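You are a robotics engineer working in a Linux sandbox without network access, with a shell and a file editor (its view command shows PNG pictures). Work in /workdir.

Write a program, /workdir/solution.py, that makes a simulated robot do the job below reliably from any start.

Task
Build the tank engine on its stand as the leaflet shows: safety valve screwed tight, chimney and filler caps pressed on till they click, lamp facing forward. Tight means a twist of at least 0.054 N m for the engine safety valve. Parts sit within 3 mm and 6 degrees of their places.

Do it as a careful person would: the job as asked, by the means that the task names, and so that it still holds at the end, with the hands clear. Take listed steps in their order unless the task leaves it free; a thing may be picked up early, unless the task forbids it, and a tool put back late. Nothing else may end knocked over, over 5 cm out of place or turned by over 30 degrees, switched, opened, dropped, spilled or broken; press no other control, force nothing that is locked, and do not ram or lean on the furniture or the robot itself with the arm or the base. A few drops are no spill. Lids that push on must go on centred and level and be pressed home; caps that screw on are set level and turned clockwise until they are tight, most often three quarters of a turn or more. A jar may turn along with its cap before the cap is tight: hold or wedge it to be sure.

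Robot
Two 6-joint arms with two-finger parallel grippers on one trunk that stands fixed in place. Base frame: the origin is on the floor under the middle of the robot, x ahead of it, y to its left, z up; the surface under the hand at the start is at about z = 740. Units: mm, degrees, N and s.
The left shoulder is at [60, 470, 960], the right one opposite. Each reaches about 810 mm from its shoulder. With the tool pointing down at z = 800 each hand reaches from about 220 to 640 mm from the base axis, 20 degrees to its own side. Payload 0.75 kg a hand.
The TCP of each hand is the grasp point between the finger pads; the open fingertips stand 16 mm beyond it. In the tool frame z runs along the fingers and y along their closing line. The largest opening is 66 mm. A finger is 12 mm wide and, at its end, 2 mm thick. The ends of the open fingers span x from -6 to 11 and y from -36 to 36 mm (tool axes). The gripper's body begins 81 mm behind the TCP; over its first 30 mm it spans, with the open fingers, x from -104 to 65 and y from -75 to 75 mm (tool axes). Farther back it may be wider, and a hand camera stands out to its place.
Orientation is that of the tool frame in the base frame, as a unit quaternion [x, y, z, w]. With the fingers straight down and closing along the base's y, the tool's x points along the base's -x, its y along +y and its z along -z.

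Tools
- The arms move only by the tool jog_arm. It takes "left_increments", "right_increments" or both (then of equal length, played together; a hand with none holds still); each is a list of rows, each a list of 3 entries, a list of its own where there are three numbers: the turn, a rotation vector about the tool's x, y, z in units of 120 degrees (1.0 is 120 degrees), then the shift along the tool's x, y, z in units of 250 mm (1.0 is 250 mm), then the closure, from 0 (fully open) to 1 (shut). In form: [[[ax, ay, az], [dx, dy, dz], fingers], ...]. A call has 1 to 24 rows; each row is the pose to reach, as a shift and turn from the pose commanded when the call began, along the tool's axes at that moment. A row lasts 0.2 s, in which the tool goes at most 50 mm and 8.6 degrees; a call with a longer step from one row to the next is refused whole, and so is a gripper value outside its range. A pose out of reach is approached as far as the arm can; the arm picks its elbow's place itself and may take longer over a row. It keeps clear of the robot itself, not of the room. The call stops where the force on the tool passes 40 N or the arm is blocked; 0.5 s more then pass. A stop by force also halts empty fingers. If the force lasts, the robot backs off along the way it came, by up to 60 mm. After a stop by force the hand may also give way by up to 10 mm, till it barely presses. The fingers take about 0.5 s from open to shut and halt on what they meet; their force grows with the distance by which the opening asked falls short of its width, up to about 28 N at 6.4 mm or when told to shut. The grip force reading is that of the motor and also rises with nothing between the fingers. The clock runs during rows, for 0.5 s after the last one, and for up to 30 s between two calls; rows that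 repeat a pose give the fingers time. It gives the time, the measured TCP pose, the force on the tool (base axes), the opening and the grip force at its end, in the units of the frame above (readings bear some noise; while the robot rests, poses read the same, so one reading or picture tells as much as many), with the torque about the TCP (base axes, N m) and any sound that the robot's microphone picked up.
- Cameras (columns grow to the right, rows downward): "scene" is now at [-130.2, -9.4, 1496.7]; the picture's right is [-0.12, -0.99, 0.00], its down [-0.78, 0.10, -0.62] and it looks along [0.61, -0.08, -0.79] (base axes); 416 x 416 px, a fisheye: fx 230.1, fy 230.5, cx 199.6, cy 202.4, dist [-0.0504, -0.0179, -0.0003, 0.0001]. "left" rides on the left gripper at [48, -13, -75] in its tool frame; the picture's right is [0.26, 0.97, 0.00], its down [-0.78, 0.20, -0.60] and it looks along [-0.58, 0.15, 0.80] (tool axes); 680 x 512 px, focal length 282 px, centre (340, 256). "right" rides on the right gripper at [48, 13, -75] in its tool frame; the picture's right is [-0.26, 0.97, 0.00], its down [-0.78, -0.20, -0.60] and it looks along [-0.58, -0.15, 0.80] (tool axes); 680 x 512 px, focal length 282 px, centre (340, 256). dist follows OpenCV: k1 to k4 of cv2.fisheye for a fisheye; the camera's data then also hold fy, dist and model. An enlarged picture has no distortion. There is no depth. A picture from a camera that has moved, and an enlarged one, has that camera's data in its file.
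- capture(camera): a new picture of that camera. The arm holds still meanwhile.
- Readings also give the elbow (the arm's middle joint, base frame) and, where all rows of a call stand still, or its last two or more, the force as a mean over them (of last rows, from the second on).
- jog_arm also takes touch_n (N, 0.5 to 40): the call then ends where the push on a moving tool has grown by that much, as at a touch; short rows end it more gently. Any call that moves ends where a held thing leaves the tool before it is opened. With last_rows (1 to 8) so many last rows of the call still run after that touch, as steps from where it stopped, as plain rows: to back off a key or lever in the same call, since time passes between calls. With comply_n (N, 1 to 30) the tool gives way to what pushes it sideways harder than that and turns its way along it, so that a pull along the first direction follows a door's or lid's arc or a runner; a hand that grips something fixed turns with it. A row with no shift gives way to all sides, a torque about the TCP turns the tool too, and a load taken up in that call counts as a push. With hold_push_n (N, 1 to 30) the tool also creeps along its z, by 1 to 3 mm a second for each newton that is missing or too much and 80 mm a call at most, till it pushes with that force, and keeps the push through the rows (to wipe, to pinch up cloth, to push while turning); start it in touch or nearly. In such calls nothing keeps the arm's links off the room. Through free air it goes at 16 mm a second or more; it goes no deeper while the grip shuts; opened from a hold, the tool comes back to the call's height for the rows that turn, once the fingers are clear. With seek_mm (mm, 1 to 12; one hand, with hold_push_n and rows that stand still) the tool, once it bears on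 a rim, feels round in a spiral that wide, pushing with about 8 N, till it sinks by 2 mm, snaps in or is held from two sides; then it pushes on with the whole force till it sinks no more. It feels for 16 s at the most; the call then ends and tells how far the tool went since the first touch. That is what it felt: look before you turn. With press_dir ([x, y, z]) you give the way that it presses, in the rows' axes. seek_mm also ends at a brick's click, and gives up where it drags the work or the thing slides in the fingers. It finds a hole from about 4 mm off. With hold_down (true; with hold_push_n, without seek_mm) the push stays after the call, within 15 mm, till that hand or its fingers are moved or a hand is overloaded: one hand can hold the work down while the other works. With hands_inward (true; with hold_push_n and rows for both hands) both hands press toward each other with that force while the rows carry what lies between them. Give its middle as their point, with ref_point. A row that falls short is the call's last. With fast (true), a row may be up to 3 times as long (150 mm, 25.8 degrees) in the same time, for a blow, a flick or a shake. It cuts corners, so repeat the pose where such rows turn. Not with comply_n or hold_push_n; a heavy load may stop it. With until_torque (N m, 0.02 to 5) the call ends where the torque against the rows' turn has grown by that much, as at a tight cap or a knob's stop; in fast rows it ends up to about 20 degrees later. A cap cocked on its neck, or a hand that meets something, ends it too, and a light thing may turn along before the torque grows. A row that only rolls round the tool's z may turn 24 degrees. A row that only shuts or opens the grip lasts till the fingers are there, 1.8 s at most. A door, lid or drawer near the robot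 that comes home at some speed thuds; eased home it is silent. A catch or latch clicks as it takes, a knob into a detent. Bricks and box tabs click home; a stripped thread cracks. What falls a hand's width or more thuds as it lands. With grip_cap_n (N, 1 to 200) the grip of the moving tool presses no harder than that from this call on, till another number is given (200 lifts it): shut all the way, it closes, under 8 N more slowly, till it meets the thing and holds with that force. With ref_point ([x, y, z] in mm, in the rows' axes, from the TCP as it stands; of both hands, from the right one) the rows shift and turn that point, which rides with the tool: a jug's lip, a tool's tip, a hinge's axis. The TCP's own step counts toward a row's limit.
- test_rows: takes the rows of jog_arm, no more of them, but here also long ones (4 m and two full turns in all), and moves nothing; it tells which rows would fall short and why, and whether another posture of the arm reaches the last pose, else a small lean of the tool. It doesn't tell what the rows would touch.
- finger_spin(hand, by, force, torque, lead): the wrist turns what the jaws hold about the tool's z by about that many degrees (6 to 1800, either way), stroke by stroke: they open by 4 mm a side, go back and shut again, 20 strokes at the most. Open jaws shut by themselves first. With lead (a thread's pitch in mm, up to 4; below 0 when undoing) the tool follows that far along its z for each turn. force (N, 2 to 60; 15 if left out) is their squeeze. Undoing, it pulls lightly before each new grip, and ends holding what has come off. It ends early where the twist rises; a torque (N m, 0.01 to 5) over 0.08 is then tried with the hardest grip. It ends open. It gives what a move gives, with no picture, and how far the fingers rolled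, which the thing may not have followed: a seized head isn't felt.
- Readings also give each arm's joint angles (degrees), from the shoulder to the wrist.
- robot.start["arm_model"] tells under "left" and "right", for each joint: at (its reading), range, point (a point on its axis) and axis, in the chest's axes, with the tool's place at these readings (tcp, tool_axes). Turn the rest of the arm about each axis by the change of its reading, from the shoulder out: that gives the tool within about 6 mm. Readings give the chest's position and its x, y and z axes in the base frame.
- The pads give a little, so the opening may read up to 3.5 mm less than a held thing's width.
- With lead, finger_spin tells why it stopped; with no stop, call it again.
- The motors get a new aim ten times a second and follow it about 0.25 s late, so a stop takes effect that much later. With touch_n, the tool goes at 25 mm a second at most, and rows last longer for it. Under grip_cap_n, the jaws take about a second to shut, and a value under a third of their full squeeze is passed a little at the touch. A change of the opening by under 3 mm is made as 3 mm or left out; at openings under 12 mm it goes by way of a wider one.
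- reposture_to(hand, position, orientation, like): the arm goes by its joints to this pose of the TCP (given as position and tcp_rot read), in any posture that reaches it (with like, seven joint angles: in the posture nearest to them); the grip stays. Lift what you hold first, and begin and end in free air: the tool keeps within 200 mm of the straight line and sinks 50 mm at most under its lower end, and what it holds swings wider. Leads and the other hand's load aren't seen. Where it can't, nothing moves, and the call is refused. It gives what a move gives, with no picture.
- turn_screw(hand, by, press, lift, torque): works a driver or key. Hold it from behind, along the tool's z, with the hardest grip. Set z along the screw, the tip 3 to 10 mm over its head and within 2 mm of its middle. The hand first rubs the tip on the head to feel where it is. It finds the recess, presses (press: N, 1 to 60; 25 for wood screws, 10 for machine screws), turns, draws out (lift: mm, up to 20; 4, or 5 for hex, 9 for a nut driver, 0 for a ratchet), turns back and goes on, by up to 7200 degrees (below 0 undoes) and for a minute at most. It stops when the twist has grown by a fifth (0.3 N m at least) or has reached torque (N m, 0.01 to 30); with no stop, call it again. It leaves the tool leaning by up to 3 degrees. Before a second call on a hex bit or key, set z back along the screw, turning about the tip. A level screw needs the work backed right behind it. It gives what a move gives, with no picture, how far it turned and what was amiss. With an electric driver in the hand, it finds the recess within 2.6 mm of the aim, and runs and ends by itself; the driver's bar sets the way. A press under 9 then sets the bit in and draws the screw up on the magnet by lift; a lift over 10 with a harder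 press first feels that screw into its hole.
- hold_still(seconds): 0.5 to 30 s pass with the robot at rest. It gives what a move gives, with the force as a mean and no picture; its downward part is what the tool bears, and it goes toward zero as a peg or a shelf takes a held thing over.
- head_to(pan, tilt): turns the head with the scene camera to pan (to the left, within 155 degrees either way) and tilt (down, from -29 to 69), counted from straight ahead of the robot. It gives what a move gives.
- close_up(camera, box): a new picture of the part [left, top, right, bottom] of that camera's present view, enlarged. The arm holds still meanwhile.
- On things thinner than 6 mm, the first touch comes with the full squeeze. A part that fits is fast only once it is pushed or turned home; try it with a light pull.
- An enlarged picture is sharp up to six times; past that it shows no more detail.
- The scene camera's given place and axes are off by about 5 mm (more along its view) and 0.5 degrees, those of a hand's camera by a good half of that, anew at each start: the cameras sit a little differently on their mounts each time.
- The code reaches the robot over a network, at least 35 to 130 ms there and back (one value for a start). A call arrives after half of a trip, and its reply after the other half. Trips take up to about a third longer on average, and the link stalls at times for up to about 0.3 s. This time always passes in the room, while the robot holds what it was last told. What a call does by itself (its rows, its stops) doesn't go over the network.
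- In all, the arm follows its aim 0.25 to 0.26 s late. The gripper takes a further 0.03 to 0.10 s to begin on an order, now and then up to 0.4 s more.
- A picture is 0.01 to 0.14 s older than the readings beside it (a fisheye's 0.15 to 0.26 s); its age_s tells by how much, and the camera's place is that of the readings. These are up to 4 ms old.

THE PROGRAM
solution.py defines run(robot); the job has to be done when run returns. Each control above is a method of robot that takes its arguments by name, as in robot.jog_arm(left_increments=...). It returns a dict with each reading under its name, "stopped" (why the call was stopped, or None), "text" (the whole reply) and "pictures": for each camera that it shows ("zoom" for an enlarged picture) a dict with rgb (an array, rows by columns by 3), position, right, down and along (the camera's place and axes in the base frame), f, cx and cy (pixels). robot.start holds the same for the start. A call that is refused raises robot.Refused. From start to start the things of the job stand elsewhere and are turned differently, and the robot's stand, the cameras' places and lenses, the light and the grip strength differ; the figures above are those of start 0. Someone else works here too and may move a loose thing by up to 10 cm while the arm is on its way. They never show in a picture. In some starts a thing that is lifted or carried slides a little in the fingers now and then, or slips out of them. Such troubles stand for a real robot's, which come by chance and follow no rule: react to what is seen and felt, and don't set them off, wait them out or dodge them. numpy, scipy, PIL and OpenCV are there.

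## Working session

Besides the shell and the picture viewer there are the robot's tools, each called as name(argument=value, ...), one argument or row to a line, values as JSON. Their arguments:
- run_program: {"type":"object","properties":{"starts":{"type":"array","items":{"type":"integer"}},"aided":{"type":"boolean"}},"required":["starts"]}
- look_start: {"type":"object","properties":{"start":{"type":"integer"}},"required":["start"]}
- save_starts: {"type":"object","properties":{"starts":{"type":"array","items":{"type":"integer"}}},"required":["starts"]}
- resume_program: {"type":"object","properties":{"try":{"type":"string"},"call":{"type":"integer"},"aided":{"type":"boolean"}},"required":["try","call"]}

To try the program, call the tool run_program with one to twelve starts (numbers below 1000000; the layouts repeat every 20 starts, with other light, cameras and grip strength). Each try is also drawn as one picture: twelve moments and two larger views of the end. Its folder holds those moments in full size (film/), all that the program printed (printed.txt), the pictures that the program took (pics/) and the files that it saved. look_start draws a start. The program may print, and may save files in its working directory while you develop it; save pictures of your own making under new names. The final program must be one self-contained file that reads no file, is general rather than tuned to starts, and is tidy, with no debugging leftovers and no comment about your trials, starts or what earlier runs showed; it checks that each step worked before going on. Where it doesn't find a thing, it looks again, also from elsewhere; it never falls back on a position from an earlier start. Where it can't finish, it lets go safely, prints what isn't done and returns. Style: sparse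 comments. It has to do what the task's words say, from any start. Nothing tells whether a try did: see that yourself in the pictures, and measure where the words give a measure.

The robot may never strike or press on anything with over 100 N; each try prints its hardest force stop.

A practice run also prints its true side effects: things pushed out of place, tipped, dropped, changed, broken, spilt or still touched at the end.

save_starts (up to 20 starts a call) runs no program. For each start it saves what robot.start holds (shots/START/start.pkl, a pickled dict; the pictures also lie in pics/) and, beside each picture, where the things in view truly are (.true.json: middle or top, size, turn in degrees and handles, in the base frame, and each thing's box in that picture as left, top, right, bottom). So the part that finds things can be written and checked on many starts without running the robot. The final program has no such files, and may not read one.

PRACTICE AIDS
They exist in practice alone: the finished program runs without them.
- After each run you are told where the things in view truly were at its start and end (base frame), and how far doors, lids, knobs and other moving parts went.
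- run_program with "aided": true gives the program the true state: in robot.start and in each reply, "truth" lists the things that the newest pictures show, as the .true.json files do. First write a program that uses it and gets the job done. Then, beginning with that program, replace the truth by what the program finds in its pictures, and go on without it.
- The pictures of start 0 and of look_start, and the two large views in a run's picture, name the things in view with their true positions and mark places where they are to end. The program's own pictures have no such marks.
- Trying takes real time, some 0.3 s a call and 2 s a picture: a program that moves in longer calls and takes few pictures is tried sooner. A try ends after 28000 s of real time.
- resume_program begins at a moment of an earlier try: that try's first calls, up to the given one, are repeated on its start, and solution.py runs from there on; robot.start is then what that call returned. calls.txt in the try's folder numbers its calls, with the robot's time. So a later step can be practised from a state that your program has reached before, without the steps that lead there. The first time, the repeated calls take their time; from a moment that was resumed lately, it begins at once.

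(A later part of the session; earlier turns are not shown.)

```bash
cd /workdir; cat src/i_build.py
```

```text
from h_plan import *


# ---------------------------------------------------------------- building

# A seat: the kind of part, what it goes on and where, and the drops that lead there, each (forward, from, to) of that place.
Seat = namedtuple("Seat", "kind on place drops")
PINS = [(0, 11, 0.4)]
SEATS = {
    "front wheelset": Seat("wheelset", "stand", (45, 0, 35), [(0, 10, 0.3)]),
    "rear wheelset": Seat("wheelset", "stand", (-45, 0, 35), [(0, 10, 0.3)]),
    "chassis": Seat("chassis", "stand", (2, 0, 61), [(0, 34, 0.5)]),
    "toolbox": Seat("toolbox", "chassis", (83, 36, 0), PINS),
    "right tank": Seat("tank", "chassis", (0.5, -34.5, 0), PINS),
    "left tank": Seat("tank", "chassis", (0.5, 34.5, 0), PINS),
    "lamp": Seat("lamp", "chassis", (111, 0, 0), PINS),
    "smokebox": Seat("smokebox", "chassis", (79, 0, 0), PINS),
    "boiler": Seat("boiler", "chassis", (3, 0, 0), [(-2.5, 50, 39), *PINS]),
    "safety valve": Seat("valve", "boiler", (-33, 0, 65.5), [(0, 10.5, 3.5)]),
    "sand dome": Seat("sand dome", "boiler", (37, 0, 58), [(0, 13, 0.7)]),
    "steam dome": Seat("steam dome", "boiler", (3, 0, 58), [(0, 13, 0.7)]),
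    "bunker": Seat("bunker", "chassis", (-110.5, 0, 0), PINS),
    "gas tank": Seat("gas tank", "chassis", (-77.5, 0, 0), PINS),
    "cab": Seat("cab", "chassis", (-77.5, 0, 0), [(-1.8, 62, 51), (0.4, 41.5, 31), *PINS]),
    "roof": Seat("roof", "cab", (0, 0, 77.8), [(0, 10, 0.4)]),
    "right filler cap": Seat("cap", "right tank", (40, 0, 29), [(0, 11, 3)]),
    "left filler cap": Seat("cap", "left tank", (40, 0, 29), [(0, 11, 3)]),
    "chimney": Seat("chimney", "smokebox", (0, 0, 61), [(0, 14, 4)]),
}
WHEELSETS, FASTENED = ("front wheelset", "rear wheelset"), ("valve", "cap", "chimney")
TOLERANCES = {"chassis": 3.2, "valve": 1.5, "cap": 2.5, "chimney": 2.5}
HOVER, PITCH, VALVE_GRIP = 42, 1.5, 20
TROUBLES = (Setback, ValueError, IndexError, ZeroDivisionError)


class Builder:
    def __init__(self, robot):
        self.scene, self.fitted = Scene(robot), {}
        self.shunned, self.misses, self.doubts, self.clicked = [], 0, 0, False
        self.taken_at = self.held_width = None

    def seat_pose(self, name):
        seat = SEATS[name]
        if name == "chassis" and set(WHEELSETS) <= set(self.fitted):
            front, rear = (self.fitted[wheelset].local[:3, 3] for wheelset in WHEELSETS)
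            return self.scene.bench.T @ frame(swing([1, 0, 0], (front - rear) * [1, 1, 0]),
                                              (front + rear) / 2 * [1, 1, 0] + seat.place)
        below = self.fitted[seat.on].T if seat.on in self.fitted else self.seat_pose(seat.on)
        return below @ shift(seat.place)

    def planner(self, part, name=None):
        """A planner for a part's way to a seat, by default the next one of its kind."""
        free = [other for other in SEATS if other not in self.fitted]
        name = name or next(other for other in free if SEATS[other].kind == part.kind)
        ghosts = [Body(SEATS[n].kind, SHAPES[SEATS[n].kind], self.seat_pose(n)) for n in free[:free.index(name)]]
        drops = SEATS[name].drops
        return Planner(self.scene, part, self.seat_pose(name) @ shift(0, 0, drops[-1][2]), drops[0][1] + 5, ghosts)

    def socket_of(self, part):
        """The seat in which a part stands that is screwed or pressed on, and so must not be lifted; or None."""
        for name, seat in SEATS.items():
            if seat.kind == part.kind and seat.kind in FASTENED and seat.on in self.fitted and name not in self.fitted:
                T = inv(self.seat_pose(name)) @ part.T
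                if norm(T[:2, 3]) < 3 and abs(T[2, 3]) < seat.drops[-1][2] + 3.3 and T[2, 2] > 0.95:
                    return name
        return None

    def straighten(self, part):
        """Takes a part that stands in its socket to stand upright there, which a single view can't tell as well."""
        if name := self.socket_of(part):
            seat = self.seat_pose(name)
            height = np.clip(apply(inv(seat), part.middle)[2] - part.shape.middle[2], 0, None)
            part.T, part.rivals = nearest_twin(part.kind, seat @ shift(0, 0, height), part.T), []

    # ---- taking hold and letting go

    def way_out(self, arm, T):
        """The freest straight way for the empty hand from a pose."""
        sideways = unit(UP - T[:3, 1] * T[2, 1])
        ways = np.vstack([sideways, unit(between(sideways, -T[:3, 2], 4))])
        poses = arm.within_reach(frame(p=ways[:, None] * np.linspace(3, HOVER, 8)[:, None]) @ T)
        room = hand_gaps(poses.reshape(-1, 4, 4), arm.opening, self.scene.obstacles(), 8.0).reshape(len(ways), -1)
        return ways[np.argmax(room.min(1) + room.mean(1) + 0.3 * np.arange(len(ways)) / len(ways))]

    def take(self, part, leg, force=200):
        """Takes hold of a part as a leg has it; False if the part turns out to lie otherwise."""
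        scene, arm = self.scene, leg.arm
        arm.opening, assumed = min(leg.width + leg.spare, OPEN), part.T
        grasp = leg.source @ leg.grasp
        way = self.way_out(arm, grasp)
        self.shunned.append((arm, grasp))
        scene.travel(arm, shift(HOVER * way) @ grasp)
        if not scene.confirm(arm, scene.look(arm), part):
            raise Setback(f"the {part.kind} isn't where it was")
        self.straighten(part)
        if doubtful(part) and self.doubts < 3 or not alike(part.kind, part.T, assumed, 4 + self.doubts, 5 + 2 * self.doubts):
            self.shunned.pop()
            self.doubts += 1
            return False
        grasp = part.T @ inv(assumed) @ grasp
        arm.settle(shift(5.5 * way) @ grasp, -way, PAD[None], 0.9)
        if arm.creep(grasp, PAD, -way) > 3.5:
            arm.move(shift(HOVER * way) @ grasp, pace=15)
            raise Setback(f"the fingers didn't get round the {part.kind}")
        slack = inv(arm.tool.T) @ grasp
        arm.grip(0, grip_cap_n=force)
        if abs(arm.width + 0.8 - leg.width) > min(4, 0.6 * leg.width):
            arm.grip(leg.width + leg.spare)
            arm.move(shift(HOVER * way) @ grasp, pace=15)
            raise Setback(f"the fingers missed the {part.kind}")
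        self.shunned.pop()
        part.carrier, arm.load, self.taken_at, self.held_width, self.doubts = arm.tool, part, arm.tool.T, arm.width, 0
        part.local = shift(slack[0, 3], 0, slack[2, 3]) @ inv(leg.grasp)
        return True

    def check_load(self, arm):
        """Whether the held part still sits in the fingers as it did."""
        if arm.width < 0.4 * self.held_width:
            raise Setback(f"the {arm.load.kind} slipped out of the fingers")
        self.doubts = 0 if self.scene.look_at_load(arm) else self.doubts + 1
        return not self.doubts

    def unload(self, arm):
        part, T = arm.load, arm.load.T
        part.carrier, part.local, arm.load, self.doubts = None, T, None, 0

    def release(self, arm):
        """Opens as far as there is room and draws the hand away."""
        openings = np.minimum(self.held_width + np.arange(DROP_SPARE, 18, 2), OPEN)
        room = hand_gaps(np.array([arm.tool.T] * len(openings)), openings, self.scene.obstacles())
        self.unload(arm)
        arm.grip(openings[np.argmax(np.minimum(room + 1, (openings - self.held_width) / 2))])
        arm.move(shift(HOVER * self.way_out(arm, arm.tool.T)) @ arm.tool.T, pace=9)

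    def put_down(self, arm, target, insist=False):
        part = arm.load
        self.scene.travel(arm, shift(0, 0, 22) @ target @ inv(part.local))
        if insist or self.check_load(arm):
            goal = nearest_twin(part.kind, target, part.T) @ inv(part.local)
            arm.move(shift(0, 0, 5) @ goal, pace=8)
            arm.creep(goal, PAD, -UP)
            self.release(arm)
            self.misses = 0

    def put_back(self, arm):
        """Puts the held part down where it was taken from, however it sits in the fingers."""
        there = arm.load.at(self.taken_at @ arm.load.local)
        sunk = min(gap_below(there, [self.scene.bench, self.scene.table]), 0)
        self.put_down(arm, shift(0, 0, -sunk) @ there.T, insist=True)

    # ---- putting a part on the engine

    def insert(self, arm, name, target):
        """Lowers the held part into its seat, makes it fast and lets go; False if it is still in the hand."""
        part, drops = arm.load, SEATS[name].drops
        rest = inv(self.seat_pose(name) @ shift(0, 0, drops[-1][2])) @ target
        aside = RANDOM.normal(0, 0.7, 2) * (self.misses > 0) + [0, 0.8 * (part.kind == "chassis")]

        def tool_at(forward, up):
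            return self.seat_pose(name) @ shift(forward + aside[0], aside[1], up) @ rest @ inv(part.local)

        self.scene.travel(arm, tool_at(drops[0][0], drops[0][1] + RUN))
        if not self.check_load(arm):
            return False
        span = 0 if part.kind in (*ROUND, "lamp") else np.minimum(0.6 * part.shape.high, 45) * [1, 1, 0]
        feet = apply(part.local, np.array([[1], [-1]]) * span + UP * part.shape.low[2] * (part.kind != "wheelset"))
        arm.clicked = False
        for forward, high, low in drops:
            arm.settle(tool_at(forward, high), -UP, feet, 1 if forward else 0.5)
            if not arm.lower(tool_at(forward, low), feet.mean(0), 2 if part.kind in FASTENED else 3):
                self.scene.lift(arm, tool_at(forward, drops[0][1] + RUN))
                self.misses += 1
                raise Setback(f"the {name} didn't go down")
        if part.kind == "chassis" and norm(arm.short_of(tool_at(0, low), PAD)[:2]) > 1.5:
            arm.move(tool_at(0, low), pace=3)
        self.make_fast(arm, name, 1200)
        return True

    def make_fast(self, arm, name, degrees):
        """Screws or presses the held part on, where it is one that needs it, and lets go."""
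        part = arm.load
        try:
            if part.kind == "valve":
                self.screw(arm, name, degrees)
            elif part.kind == "chimney" or part.kind == "cap" and self.may_press(arm, name):
                self.press(arm, name, part.local[:3, 3])
        finally:
            self.release(arm)
            self.clicked |= arm.clicked

    def may_press(self, arm, name):
        """Whether a cap is held firmly and level, with room for the hand to follow it home."""
        cap, home = arm.load, nearest_twin("cap", self.seat_pose(name), arm.load.T)
        firm = norm(cap.middle - apply(arm.tool.T, PAD)) < 3.2 and angle(cap.T[:3, 2], UP) < 4
        return firm and hand_gaps((home @ inv(cap.local))[None], arm.width + DROP_SPARE, self.scene.obstacles())[0] > 1.2

    def press(self, arm, name, point):
        """Presses a part home, a little toward the engine's middle line so as not to tip the engine."""
        aside = apply(inv(self.scene.bench.T), self.seat_pose(name)[:3, 3])[1]
        arm.press(unit(-UP - aside / 250 * self.scene.bench.T[:3, 1]), point)

    def poke(self, cap, name, count=2500):
        """Presses a cap home with the shut fingertips; returns the arm, or None if the cap turns out to lie otherwise."""
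        scene, top = self.scene, shift(0, 0, cap.shape.high[2])
        R = rot(RANDOM.normal(0, 14, (count, 3)) * [1, 1, 0]) @ about("z", RANDOM.uniform(0, 360, count)) @ DOWN
        tips = TIP - np.clip(R[:, 2, :2] * 10, -1, 1) @ [[4, 0, 0], [0, 1, 0]]
        T = frame(R, (self.seat_pose(name) @ top)[:3, 3] - np.einsum("nij,nj->ni", R, tips))
        cost = np.array([strain(arm, T, 12) for arm in scene.arms]) + 5 * np.abs(R[:, 2, 0])
        able = np.isfinite(cost).any(0)
        cost[:, able] += crowding(hand_gaps(T[able], 0, scene.obstacles(cap)) - 1)
        k, i = np.unravel_index(cost.argmin(), cost.shape)
        if not np.isfinite(cost[k, i]):
            raise Setback(f"no hand gets at the {name}")
        arm, assumed = scene.arms[k], self.seat_pose(name)
        arm.opening = 0
        scene.travel(arm, shift(0, 0, HOVER) @ T[i])
        if not scene.confirm(arm, scene.look(arm), cap) or self.socket_of(cap) != name:
            return None
        home = self.seat_pose(name) @ inv(assumed) @ T[i]
        arm.settle(shift(0, 0, 9) @ home, -UP, tips[i][None], 0.7)
        arm.clicked = False
        try:
            arm.creep(shift(0, 0, 2) @ home, tips[i], -UP)
            self.press(arm, name, tips[i])
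        finally:
            self.clicked |= arm.clicked
        arm.move(shift(0, 0, HOVER) @ home, pace=9)
        return arm

    def screw(self, arm, name, degrees):
        """Turns the held valve clockwise, stroke by stroke, with a grip that slips once the valve is tight."""
        part, foot = arm.load, arm.load.T[:3, 3]
        height = np.clip(apply(inv(self.seat_pose(name)), foot)[2], 0, 5)
        poses = turned(turned(arm.tool.T, swing(part.T[:3, 2], UP), foot), about("z", np.arange(70, -61, -5)), foot)
        free = np.isfinite(strain(arm, poses, 0, slack=3)) & (hand_gaps(shift(0, 0, -height) @ poses, 26, self.scene.obstacles()) > 3)
        first, last = 14 - np.argmin(np.r_[free[13::-1], False]), 14 + np.argmin(np.r_[free[15:], False])
        if last - first < 5:
            raise Setback("there is no room to turn the valve")
        begin, done, bias = 14, 0, np.zeros(3)
        arm.grip(0, grip_cap_n=VALVE_GRIP)
        for _ in range(45):
            end = min(last, begin + (degrees - done) // 5)
            arm.move(*shift(bias - 1.5 * UP) @ poses[begin:end + 1], pace=12)
            sunk = min(PITCH * (end - begin) / 72, height)
            done, height, poses, begin = done + 5 * (end - begin), height - sunk, shift(0, 0, -sunk) @ poses, first + 2
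            if done >= degrees:
                break
            arm.grip(26)
            for back in (end, begin, begin):
                arm.move(*shift(bias) @ poses[first:back + 1][::-1], *shift(bias) @ poses[first + 1:begin + 1], pace=25)
                miss = arm.short_of(poses[begin], PAD)
                bias += 0.7 * miss
                if norm(miss * [1, 1, 0.5]) < 1.3:
                    break
            arm.grip(0)
            if abs(arm.width - self.held_width) > 3:
                raise Setback("the fingers missed the valve")

    def retake(self, part, name):
        """Takes hold of a part in its socket to screw or press it on; returns the arm, or None if it turns out to lie otherwise."""
        leg, height = self.planner(part, name).in_place(), (inv(self.seat_pose(name)) @ part.T)[2, 3]
        if leg is None:
            raise Setback(f"no hand gets at the {name}")
        if not self.take(part, leg, VALVE_GRIP if part.kind == "valve" else 200):
            return None
        leg.arm.clicked = False
        self.make_fast(leg.arm, name, 90 if height < 1 else 450 + 240 * int(height))
        return leg.arm

    def fasten(self, part, name):
        """Works on a part that stands in its socket; True if it is fast and seated then."""
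        self.straighten(part)
        before, arm = part.T, (self.poke if part.kind == "cap" else self.retake)(part, name)
        if arm is None:
            return False
        if part.kind != "valve":
            if not self.clicked:
                raise Setback(f"the {name} didn't click")
            return self.seated(arm, part, name)
        # These strokes turn a loose valve's hexagon by half a face.
        part.T = nearest_twin(part.kind, part.T, before)
        return self.seated(arm, part, name) and abs((heading(part.T) - heading(before) + 30) % 60 - 30) < 12

    def seated(self, arm, part, name):
        """Looks, from more than one side if need be, whether a part has come to rest in its seat."""
        scene, views, others = self.scene, [], self.scene.things(part)
        part.sights, part.rivals = [], []
        for attempt in range(3):
            if attempt or part.kind in ("lamp", "valve"):
                arm = scene.peer(part, toward=-UP - scene.bench.T[:3, 0] if part.kind == "lamp" else None)
            view = scene.look(arm)
            seat = nearest_twin(part.kind, self.seat_pose(name), part.T)
            body = part.at(seat)
            views.append(arm.close_up(view, body))
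            part.sights.append(body.middle - view.eye)
            fit(views, [body], {body: leeway(2, 3)}, others, (4, 2, 1), guesses=200)
            for span, step in {"lamp": [(180, 20), (12, 2)], "valve": [(30, 4)]}.get(part.kind, ()):
                spin(views, body, others, span, step)
            if evidence(views, body, others).match > 0.52:
                part.T = body.T
                home = alike(part.kind, body.T, seat, TOLERANCES.get(part.kind, 2.2), 3.8)
                if attempt or home and angle(part.sights[-1], -UP) > 15:
                    return home
            elif attempt:
                break
        scene.confirm(arm, view, part)
        return False

    def adopt(self, part, name):
        """Counts a seated part to the engine."""
        seen = nearest_twin(part.kind, part.T, self.seat_pose(name))
        part.carrier, self.fitted[name] = self.fitted[SEATS[name].on], part
        part.T = seen if SEATS[name].on == "stand" else self.seat_pose(name)
        self.scene.loose.remove(part)
        self.scene.built.append(part)

    def mend_wheelsets(self):
        """Looks at the wheelsets anew, and puts back one that has left its seat."""
        for name in set(WHEELSETS) & set(self.fitted):
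            part = self.fitted[name]
            arm = self.scene.peer(part)
            del self.fitted[name]
            self.scene.built.remove(part)
            self.scene.loose.append(part)
            part.carrier, part.local = None, part.T
            if self.seated(arm, part, name):
                self.adopt(part, name)
        for name in WHEELSETS:
            if name not in self.fitted:
                self.bring(name)

    # ---- the order of things

    def deliver(self, arm, name, early):
        """Takes the held part a step on; True if it is fast and seated then."""
        part = arm.load
        due = part.kind == SEATS[name].kind
        leg = self.planner(part, name if due else None).first_leg(early=early or not due or self.misses > 1)
        if leg is None or self.doubts > 3:
            self.shunned.append((arm, self.taken_at))
            self.put_back(arm)
        elif not leg.final:
            jolted = part.kind == "chassis" and self.misses > 1
            self.put_down(arm, leg.target)
            if jolted and not arm.load:
                self.mend_wheelsets()
        elif self.insert(arm, name, leg.target) and (part.kind not in ("cap", "chimney") or self.clicked):
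            return self.seated(arm, part, name) and part.kind != "valve"
        return False

    def fetch(self, parts, name, early):
        """Picks up the handiest of some parts, or first a neighbour that is in its way."""
        planners = [self.planner(part, name) for part in parts]
        plans = [(leg, planner.part) for planner in planners if (leg := planner.first_leg(self.shunned, early))]
        if not plans or min(leg.cost for leg, _ in plans) > 12:
            blockers = [planner.blocker() for planner in planners]
            others = [other for other in blockers if other and other not in parts] if all(blockers) else []
            plans = [(leg, other) for other in others if (leg := self.planner(other).first_leg(self.shunned, True))] or plans
        if not plans:
            for part in parts:
                part.rivals, part.sights = [(0, inv(part.T) @ T) for T in [part.T] + look_alikes(part)], part.sights[-1:]
            raise Setback(f"there is no way to bring the {name} to its place")
        leg, part = min(plans, key=lambda plan: plan[0].cost)
        if part.kind == "chassis" and self.scene.over_engine(part.middle + 30 * UP):
            self.misses = 2
        if self.take(part, leg):
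            self.clicked = False
            self.scene.lift(leg.arm, shift(0, 0, 18) @ leg.arm.tool.T)
            self.check_load(leg.arm)

    def advance(self, name, early):
        """Does the next thing for a seat; True once nothing is left to do."""
        scene, kind = self.scene, SEATS[name].kind
        holder = next((arm for arm in scene.arms if arm.load), None)
        if holder:
            part = holder.load
            done = self.deliver(holder, name, early)
        else:
            scene.survey([] if early else [kind])
            parts = [part for part in scene.loose if part.kind == kind and self.socket_of(part) in (None, name)]
            part = next((part for part in parts if self.socket_of(part)), None)
            parts = [part for part in parts if not early or scene.behind_engine(part.middle)]
            if not parts and not early:
                raise Setback(f"the {name} isn't in sight")
            if part is None:
                if parts:
                    self.fetch(parts, name, early)
                return not parts
            done = self.fasten(part, name)
        if done:
            self.adopt(part, name)
        return done

    def recover(self):
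        for arm in self.scene.arms:
            with suppress(Setback):
                self.scene.steady(arm)
            if arm.load and arm.width < 0.4 * self.held_width:
                part = arm.load
                self.unload(arm)
                self.scene.forget(part)

    def bring(self, name, early=False):
        """Brings a part to its seat; early, it only fetches parts of that kind out from behind the stand."""
        self.shunned, self.misses, self.doubts, self.clicked, setbacks = [], 0, 0, False, 0
        for _ in range(10 if early else 30):
            try:
                if self.advance(name, early):
                    return
            except TROUBLES as trouble:
                print(f"{name}: {trouble}")
                self.recover()
                setbacks += 1
                if setbacks > (2 if early else 6):
                    break
        self.empty_hands()

    def empty_hands(self):
        for arm in self.scene.arms:
            for let_go in (self.put_back, self.put_back, self.release):
                if arm.load:
                    with suppress(*TROUBLES):
                        let_go(arm)
                    self.recover()

    def build(self):
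        scene = self.scene
        scene.find_parts(scene.find_fixtures(), 2)
        self.fitted["stand"] = scene.bench
        for arm in scene.arms:
            scene.calibrate(arm)
        scene.survey(KIT)
        for name, seat in SEATS.items():
            if name == "chassis":
                for later in list(SEATS)[:2:-1]:
                    self.bring(later, early=True)
            for _ in range(2):
                if name not in self.fitted and set(WHEELSETS if name == "chassis" else [seat.on]) <= set(self.fitted):
                    self.bring(name)


def run(robot):
    builder = Builder(robot)
    try:
        builder.build()
    except TROUBLES as trouble:
        print(trouble)
    builder.empty_hands()
    for arm in builder.scene.arms:
        with suppress(*TROUBLES):
            builder.scene.park(arm)
    undone = [name for name in SEATS if name not in builder.fitted]
    print("Not done: " + ", ".join(undone) if undone else "The engine is built.")
```

```bash
cd /workdir; cat src/f_arm.py
```

```text
from e_search import *


# ---------------------------------------------------------------- an arm: what it reads, where it truly is, how to move it

OPEN, RUN = 66.0, 14
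# Spreads of what makes the readings untrue: the shoulder's pose, the joints' zeros, the tool's mount and a local rest.
ERRORS = np.r_[[7] * 3, [0.6] * 3, 0.7, 1, 1, 2.5, 2.5, 2.5, [1.5] * 3, [0.5] * 3, [0.35] * 3, [0.1] * 3]
SAG, PLAY = np.array([0, 0.15, 0.09, 0, 0, 0]), np.array([0.14, 0.6, 0.4, 0.12, 0.22, 0.15])
PLAY_UNDER_LOAD = np.array([0, 0.06, 0, 0, 0, 0])
NEGLIGIBLE, RUN_UP = np.array([0.04, 0.06, 0.08, 0.15, 0.12, 0.2]), np.array([0.35, 0.5, 0.5, 0.4, 0.4, 0.5])
STIFFNESS, SHOULDER_TORQUE = np.array([240, 240, 240, 120, 120, 120]), 13.5
# Degrees a row: for the elbow by its angle, for a rising shoulder by its overload.
ELBOW_PACE, SHOULDER_PACE = ((20, 35, 50, 65), (0.8, 2, 5, 20)), ((-1.2, -0.6, 0, 0.5), (8, 2.5, 0.8, 0.35))


class Setback(Exception):
    """A step that didn't work out and may be tried again."""


def six(v):
    return frame(rot(v[..., 3:]), v[..., :3])


def torques(hand, q, payload):
    """What the arm's own weight, and what a load, puts on each joint."""
    T, axes, points = chain(hand, q)

    def of(mass, at, last=5):
        return 9.81e-3 * mass * np.sum(axes * np.cross(at[..., None, :] - points, UP), -1) * (np.arange(6) <= last)

    own = of(1.2, points[..., 1:3, :].mean(-2), 1) + of(1, points[..., 2:4, :].mean(-2), 2) + of(1, points[..., 3, :] + 80 * T[..., :3, 2])
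    return own, of(payload, T[..., :3, 3])


def overload(hand, q, payload):
    """By how many N m an arm is too heavy for its shoulder to raise it briskly."""
    return -sum(torques(hand, q, payload))[..., 1] - SHOULDER_TORQUE


def offsets(hand, q, side, payload):
    """How far the joints' commands have to run ahead: by their sag and, on the side that they move to, their friction."""
    own, load = torques(hand, q, payload)
    return SAG * own + np.degrees(load / STIFFNESS) + side * (PLAY + PLAY_UNDER_LOAD * np.abs(own + load))


def between(a, b, count):
    return a + np.multiply.outer(np.arange(1, count + 1) / count, b - a)


def straight(A, B, count):
    change = between(np.zeros(6), np.r_[B[:3, 3] - A[:3, 3], rotvec(B[:3, :3] @ A[:3, :3].T)], count)
    return frame(rot(change[:, 3:]) @ A[:3, :3], A[:3, 3] + change[:, :3])


def pose_of(picture):
    axes = np.array([picture[name] for name in ("right", "down", "along")]).T
    return frame(Rotation.from_matrix(axes).as_matrix(), picture["position"])


def view_of(picture, camera, screens=()):
    return View(picture["rgb"], picture["f"], (picture["cx"], picture["cy"]), camera, screens)


class Arm:
    """Poses are true ones, in the frame of the bench as seen; joint angles are as read."""

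    def __init__(self, robot, hand):
        self.robot, self.hand = robot, hand
        self.tool = Body("palm", SHAPES["palm"], np.eye(4))
        self.camera, self.camera_fits = Camera(camera_mount(hand), self.tool), []
        self.fingers = [Body("finger", SHAPES[name], np.eye(4), self.tool) for name in ("finger", "other finger")]
        self.errors, self.spread = np.zeros(len(ERRORS)), np.diag(ERRORS ** 2)
        self.opening, self.clicked = OPEN, False
        self.load = self.q = self.picture = None
        self.read(robot.start)
        self.command, self.intent, self.side, self.trim = forward(hand, self.q), self.q, np.ones(6), np.zeros(6)
        self.in_step = False

    def read(self, reply):
        hand = self.hand
        q = np.array(reply[hand + "_joint angles"])[[0, 1, 3, 4, 5, 6]] * MIRROR[hand]
        T, J, weights = forward(hand, q), jacobian(hand, q), np.array([1.5, 1.5, 1.5, 0.3, 0.3, 0.3])
        rest = np.r_[reply[hand + "_position"] - T[:3, 3],
                     rotvec(Rotation.from_quat(reply[hand + "_tcp_rot"]).as_matrix() @ T[:3, :3].T)]
        q += np.linalg.solve(np.eye(6) + J.T * weights @ J, J.T * weights @ rest)
        if self.q is not None:
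            kept = np.r_[np.ones(18), np.full(6, np.exp(-norm(q - self.q) / 25))]
            self.errors *= kept
            self.spread = self.spread * np.outer(kept, kept) + np.diag((1 - kept ** 2) * ERRORS ** 2)
        self.reply, self.q, self.width = reply, q, reply[hand + "_width"]
        self.clicked |= bool(re.search("heard.*(snap|click)", reply.get("text", "")))
        self.tool.T = self.pose(q)
        for finger, side in zip(self.fingers, SIDES):
            finger.local = shift(0, side * self.width / 2, 0)

    def call(self, control, **arguments):
        try:
            self.read(getattr(self.robot, control)(**arguments))
        except self.robot.Refused as refusal:
            raise Setback(f"the {self.hand} arm refused: {refusal}") from None

    def ends(self, errors):
        base = shift(SHOULDER[self.hand]) @ six(errors[..., :6]) @ shift(-SHOULDER[self.hand])
        return base, six(errors[..., 12:18] + errors[..., 18:])

    def pose(self, q, errors=None):
        errors = self.errors if errors is None else errors
        base, mount = self.ends(errors)
        return base @ forward(self.hand, q + errors[..., 6:12]) @ mount

    def joints(self, T):
        base, mount = self.ends(self.errors)
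        return joints_for(self.hand, inv(base) @ T @ inv(mount)) - self.errors[6:12]

    def sensitivity(self):
        here = self.tool.at(self.pose(self.q))
        return np.array([offset(self.tool.at(T), here.T) for T in self.pose(self.q, self.errors + np.eye(24) / 100)]).T * 100

    def doubt(self):
        H = self.sensitivity()
        return H @ self.spread @ H.T

    def learn(self, spread):
        """Takes the tool's pose, as just fitted to a picture with that covariance, into the errors."""
        H, seen = self.sensitivity(), self.tool.at(self.tool.T)
        before = H @ self.spread @ H.T
        gain = self.spread @ H.T @ np.linalg.inv(before)
        for _ in range(2):
            self.errors += gain @ offset(seen, self.pose(self.q))
        self.spread -= gain @ (before - spread) @ gain.T
        self.tool.T = self.pose(self.q)

    def within_reach(self, T, reach=603):
        """Poses drawn in, level, as far as the wrist needs."""
        base, mount = self.ends(self.errors)
        wrist = (inv(base) @ T @ inv(mount) @ [0, 0, -WRIST, 1])[..., :3] - SHOULDER[self.hand]
        excess = norm(wrist[..., :2]) - np.sqrt(np.maximum(reach ** 2 - wrist[..., 2] ** 2, 0))
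        return frame(p=-unit(wrist * [1, 1, 0]) * np.maximum(excess, 0)[..., None]) @ T

    def jog(self, poses, **options):
        """Commands poses, a row each; more rows where the elbow is nearly straight, as its friction reads as a force there."""
        poses = np.vstack([self.command[None], poses])
        elbow = joints_for(self.hand, poses)[:, 2]
        counts = np.abs(np.diff(elbow)) // np.interp(np.minimum(elbow[:-1], elbow[1:]), *ELBOW_PACE) + 1
        poses = np.vstack([straight(A, B, int(count)) for A, B, count in zip(poses, poses[1:], counts)])
        for chunk in np.array_split(poses, -(-len(poses) // 24)):
            rows = [[(rotvec(D[:3, :3]) / 120).tolist(), (D[:3, 3] / 250).tolist(), 1 - self.opening / OPEN]
                    for D in inv(self.command) @ chunk]
            self.call("jog_arm", **{self.hand + "_increments": rows}, **options)
            self.command = chunk[-1]
            if self.reply["stopped"] or "out of reach" in self.reply["text"]:
                self.command, self.intent, self.in_step = forward(self.hand, self.q), self.q, False
                raise Setback(f"the {self.hand} arm stopped: {self.reply['stopped'] or 'out of reach'}")

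    @property
    def payload(self):
        return WEIGHTS.get(self.load.kind, 0.02) if self.load else 0

    @property
    def overloaded(self):
        return overload(self.hand, self.q, self.payload) > 0.4

    def follow(self, path, pace=45.0):
        """Runs along a fine path of joint angles at so many mm a row."""
        held, side = [self.intent], [self.side]
        for q in path:
            side.append(np.where((q - held[-1]) * side[-1] < -NEGLIGIBLE, -side[-1], side[-1]))
            held.append(np.where((q - held[-1]) * side[-1] > 0, q, held[-1]))
        held, side = np.array(held), np.array(side)
        self.trim *= np.exp(-(norm(held[-1] - held[0]) / 30) ** 2)
        aims = held + self.trim + offsets(self.hand, held, side, self.payload)
        aims[0] = joints_for(self.hand, self.command)
        steps = forward(self.hand, aims)
        steps = inv(steps[:-1]) @ steps[1:]
        travel = norm(np.diff(forward(self.hand, held)[:, :3, 3], axis=0))
        rise = -np.diff(held[:, 1]) / np.interp(overload(self.hand, held[1:], self.payload), *SHOULDER_PACE)
        rows = np.max([norm(steps[:, :3, 3]) / 44, norm(rotvec(steps[:, :3, :3])) / 7.8, travel / pace, rise], 0)
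        rows = np.r_[0, np.cumsum(rows + 1e-6)]
        marks = np.r_[between(0, max(rows[-1] - max(0.3, min(4.5 / pace, 0.7)), 0.5 * rows[-1]), int(rows[-1]) + 1), rows[-1], rows[-1]]
        self.intent, self.side = held[-1], side[-1]
        self.jog(forward(self.hand, np.stack([np.interp(marks, rows, column) for column in aims.T], 1)))

    def line(self, *poses):
        """The joint path of straight moves through poses."""
        path, last = [], self.pose(self.intent)
        for T in poses:
            count = int(max(norm(T[:3, 3] - last[:3, 3]), norm(rotvec(T[:3, :3] @ last[:3, :3].T))) / 1.5) + 3
            path.append(self.joints(self.within_reach(straight(last, T, count))))
            last = T
        return np.vstack(path)

    def move(self, *poses, **options):
        self.follow(self.line(*poses), **options)

    def slide(self, step, pace=4.0):
        """Shifts the command without turning it; small turns come in jumps."""
        count = int(np.clip(round(norm(step) / pace), 1, 20))
        self.jog(frame(p=np.vstack([between(np.zeros(3), step, count), step])) @ self.command)
        self.intent = self.q

    def short_of(self, T, point):
        return apply(T, point) - apply(self.tool.T, point)

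    def creep(self, T, point, way):
        """Goes on along a way, in short steps, till a point of the tool is where a pose has it or bears on something.

        Returns what is left of the way. It steers only a little, as a joint that had to turn back would stick."""
        left, stalled = self.short_of(T, point) @ way, 0
        for _ in range(14):
            if left < 0.9 or stalled > 7:
                break
            along, aside = min(left, 5.5), self.short_of(T, point) - left * way
            self.slide(along * way + unit(aside) * min(norm(aside), 0.12 * along))
            gained = left - self.short_of(T, point) @ way
            left, stalled = left - gained, stalled + max(along - gained, 2) if gained < 0.5 * along else 0
        return left

    def stir(self, T, point):
        """Leans lightly on what a point of the tool has met above a pose, and feels round in a spiral; True once it sinks."""
        height, start = -self.short_of(T, point)[2], RANDOM.uniform(0, 360)
        for turns in between(0, 4, 96).reshape(8, -1):
            ring = about("z", start + 360 * turns)[:, 0] * (2 + turns[:, None])
            self.follow(self.joints(self.within_reach(frame(p=ring + (height - 6) * UP) @ T)), pace=2.5)
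            if -self.short_of(T, point)[2] < max(height - 3, 1.5):
                self.move(shift(-self.short_of(T, point) - UP) @ T, pace=2.5)
                return True
        return False

    def lower(self, T, point, tolerance):
        """Creeps down to a pose, feeling for the way where it meets something; False if it stays too high."""
        for attempt in range(5):
            if self.creep(T, point, -UP) < tolerance:
                return True
            if attempt == 4 or not self.stir(T, point):
                return False

    def settle(self, T, way, points, tolerance):
        """Comes to a pose with each joint turning as it will further along a way; then again, trimmed by what it missed,
        till points of the tool lie within a tolerance across that way."""
        q = self.joints(T)
        onward = q - self.joints(self.within_reach(shift(-RUN * way) @ T))
        start = q - np.where(np.abs(onward) > 0.08, np.sign(onward), self.side) * np.maximum(np.abs(onward), RUN_UP)
        for attempt in range(4):
            self.follow(between(self.intent, start, 12), pace=15)
            self.follow(between(start, q, 12), pace=7)
            miss = self.short_of(T, points)
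            if miss.mean(0) @ way > 7:
                self.follow(between(q, start, 12), pace=15)
                raise Setback("something is in the hand's way")
            if attempt == 3 or norm(np.cross(miss, way)).max() < tolerance * (1 + attempt / 3):
                return
            self.trim += (0.6 if attempt else 0.85) * (q - self.q)

    def press(self, way, point):
        """Leans on what a point of the tool touches, harder and harder till it clicks; then eases off.

        Each joint is commanded on by what it will yield, so the arm stays put. The shoulder's torque tells the force best."""
        before, q, force = self.tool.T, joints_for(self.hand, self.command), 0
        give = np.degrees(way @ np.degrees(jacobian(self.hand, self.q, point)[:3]) / 1000 / STIFFNESS)
        lever = jacobian(self.hand, self.q, [0, 0, -WRIST])[:3, 1]
        for step in (9, 4, 4, 4, 4, 4, 4, 4):
            if self.clicked or self.short_of(before, point)[2] > 9 or self.reply[self.hand + "_force"] @ lever / (way @ lever) < -30:
                break
            self.jog(forward(self.hand, q + np.outer(force + step * np.array([0.4, 0.8, 1, 1]), give)))
            force += step
        self.jog(forward(self.hand, q + np.outer(np.r_[between(force, 0, 6), 0], give)))
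        self.intent = self.q

    def grip(self, opening, **options):
        self.opening = float(np.clip(opening, 0, OPEN))
        self.jog(np.array([self.command] * 2), **options)

    def get_in_step(self):
        """Commands the present posture anew, in free air, after which the commanded pose is known."""
        q = self.q + offsets(self.hand, self.q, 0, self.payload)
        self.command = forward(self.hand, q)
        self.call("reposture_to", hand=self.hand, position=self.command[:3, 3].tolist(),
                  orientation=Rotation.from_matrix(self.command[:3, :3]).as_quat().tolist(),
                  like=np.insert(q * MIRROR[self.hand], 2, 0).tolist())
        self.intent, self.trim, self.in_step = self.q, np.zeros(6), True

    def view(self):
        self.picture = self.robot.capture(camera=self.hand)["pictures"][self.hand]
        return view_of(self.picture, self.camera, self.fingers)

    def close_up(self, view, body, margin=12):
        """An enlarged view of a body in the last picture, or that picture where the body is large in it."""
        uv = view.project(apply(body.T, hull_corners(body.shape)))
        size = max(1.25 * np.ptp(uv, axis=0).max() + 2 * margin, 100)
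        if size > 330:
            return view
        corner = np.clip((uv.min(0) + uv.max(0) - size) / 2, 0, view.size - size)
        zoom = self.robot.close_up(camera=self.hand, box=np.r_[corner, corner + size].astype(int).tolist())["pictures"]["zoom"]
        camera = Camera(frame((inv(pose_of(self.picture)) @ pose_of(zoom))[:3, :3]), view.camera)
        camera.balance = view.camera.balance
        return view_of(zoom, camera, view.screens)

    def find_fingers(self, view):
        """Fits the camera's place on the tool to the fingers in a view of it."""
        given, fingers, found = camera_mount(self.hand), [finger.at(finger.local) for finger in self.fingers], []
        camera = Camera(given)
        views = [View(view.levels[0], view.f, view.centre, camera)]
        for start in [self.camera.local, *frame(p=RANDOM.normal(0, 4, (24, 3))) @ given]:
            camera.local = start
            fit(views, fingers, {camera: leeway(2.4, 0.3)}, (), (4, 2, 1.2, 0.8), homes={camera: given})
            found.append((edge_support(views, fingers, []), offset(camera, given)))
        self.camera_fits.append(max(found, key=lambda f: f[0] - norm(f[1][:3]) ** 2 / 2500)[1])
        camera.local = given
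        nudge(camera, np.median(self.camera_fits, 0))
        self.camera.local = camera.local
```

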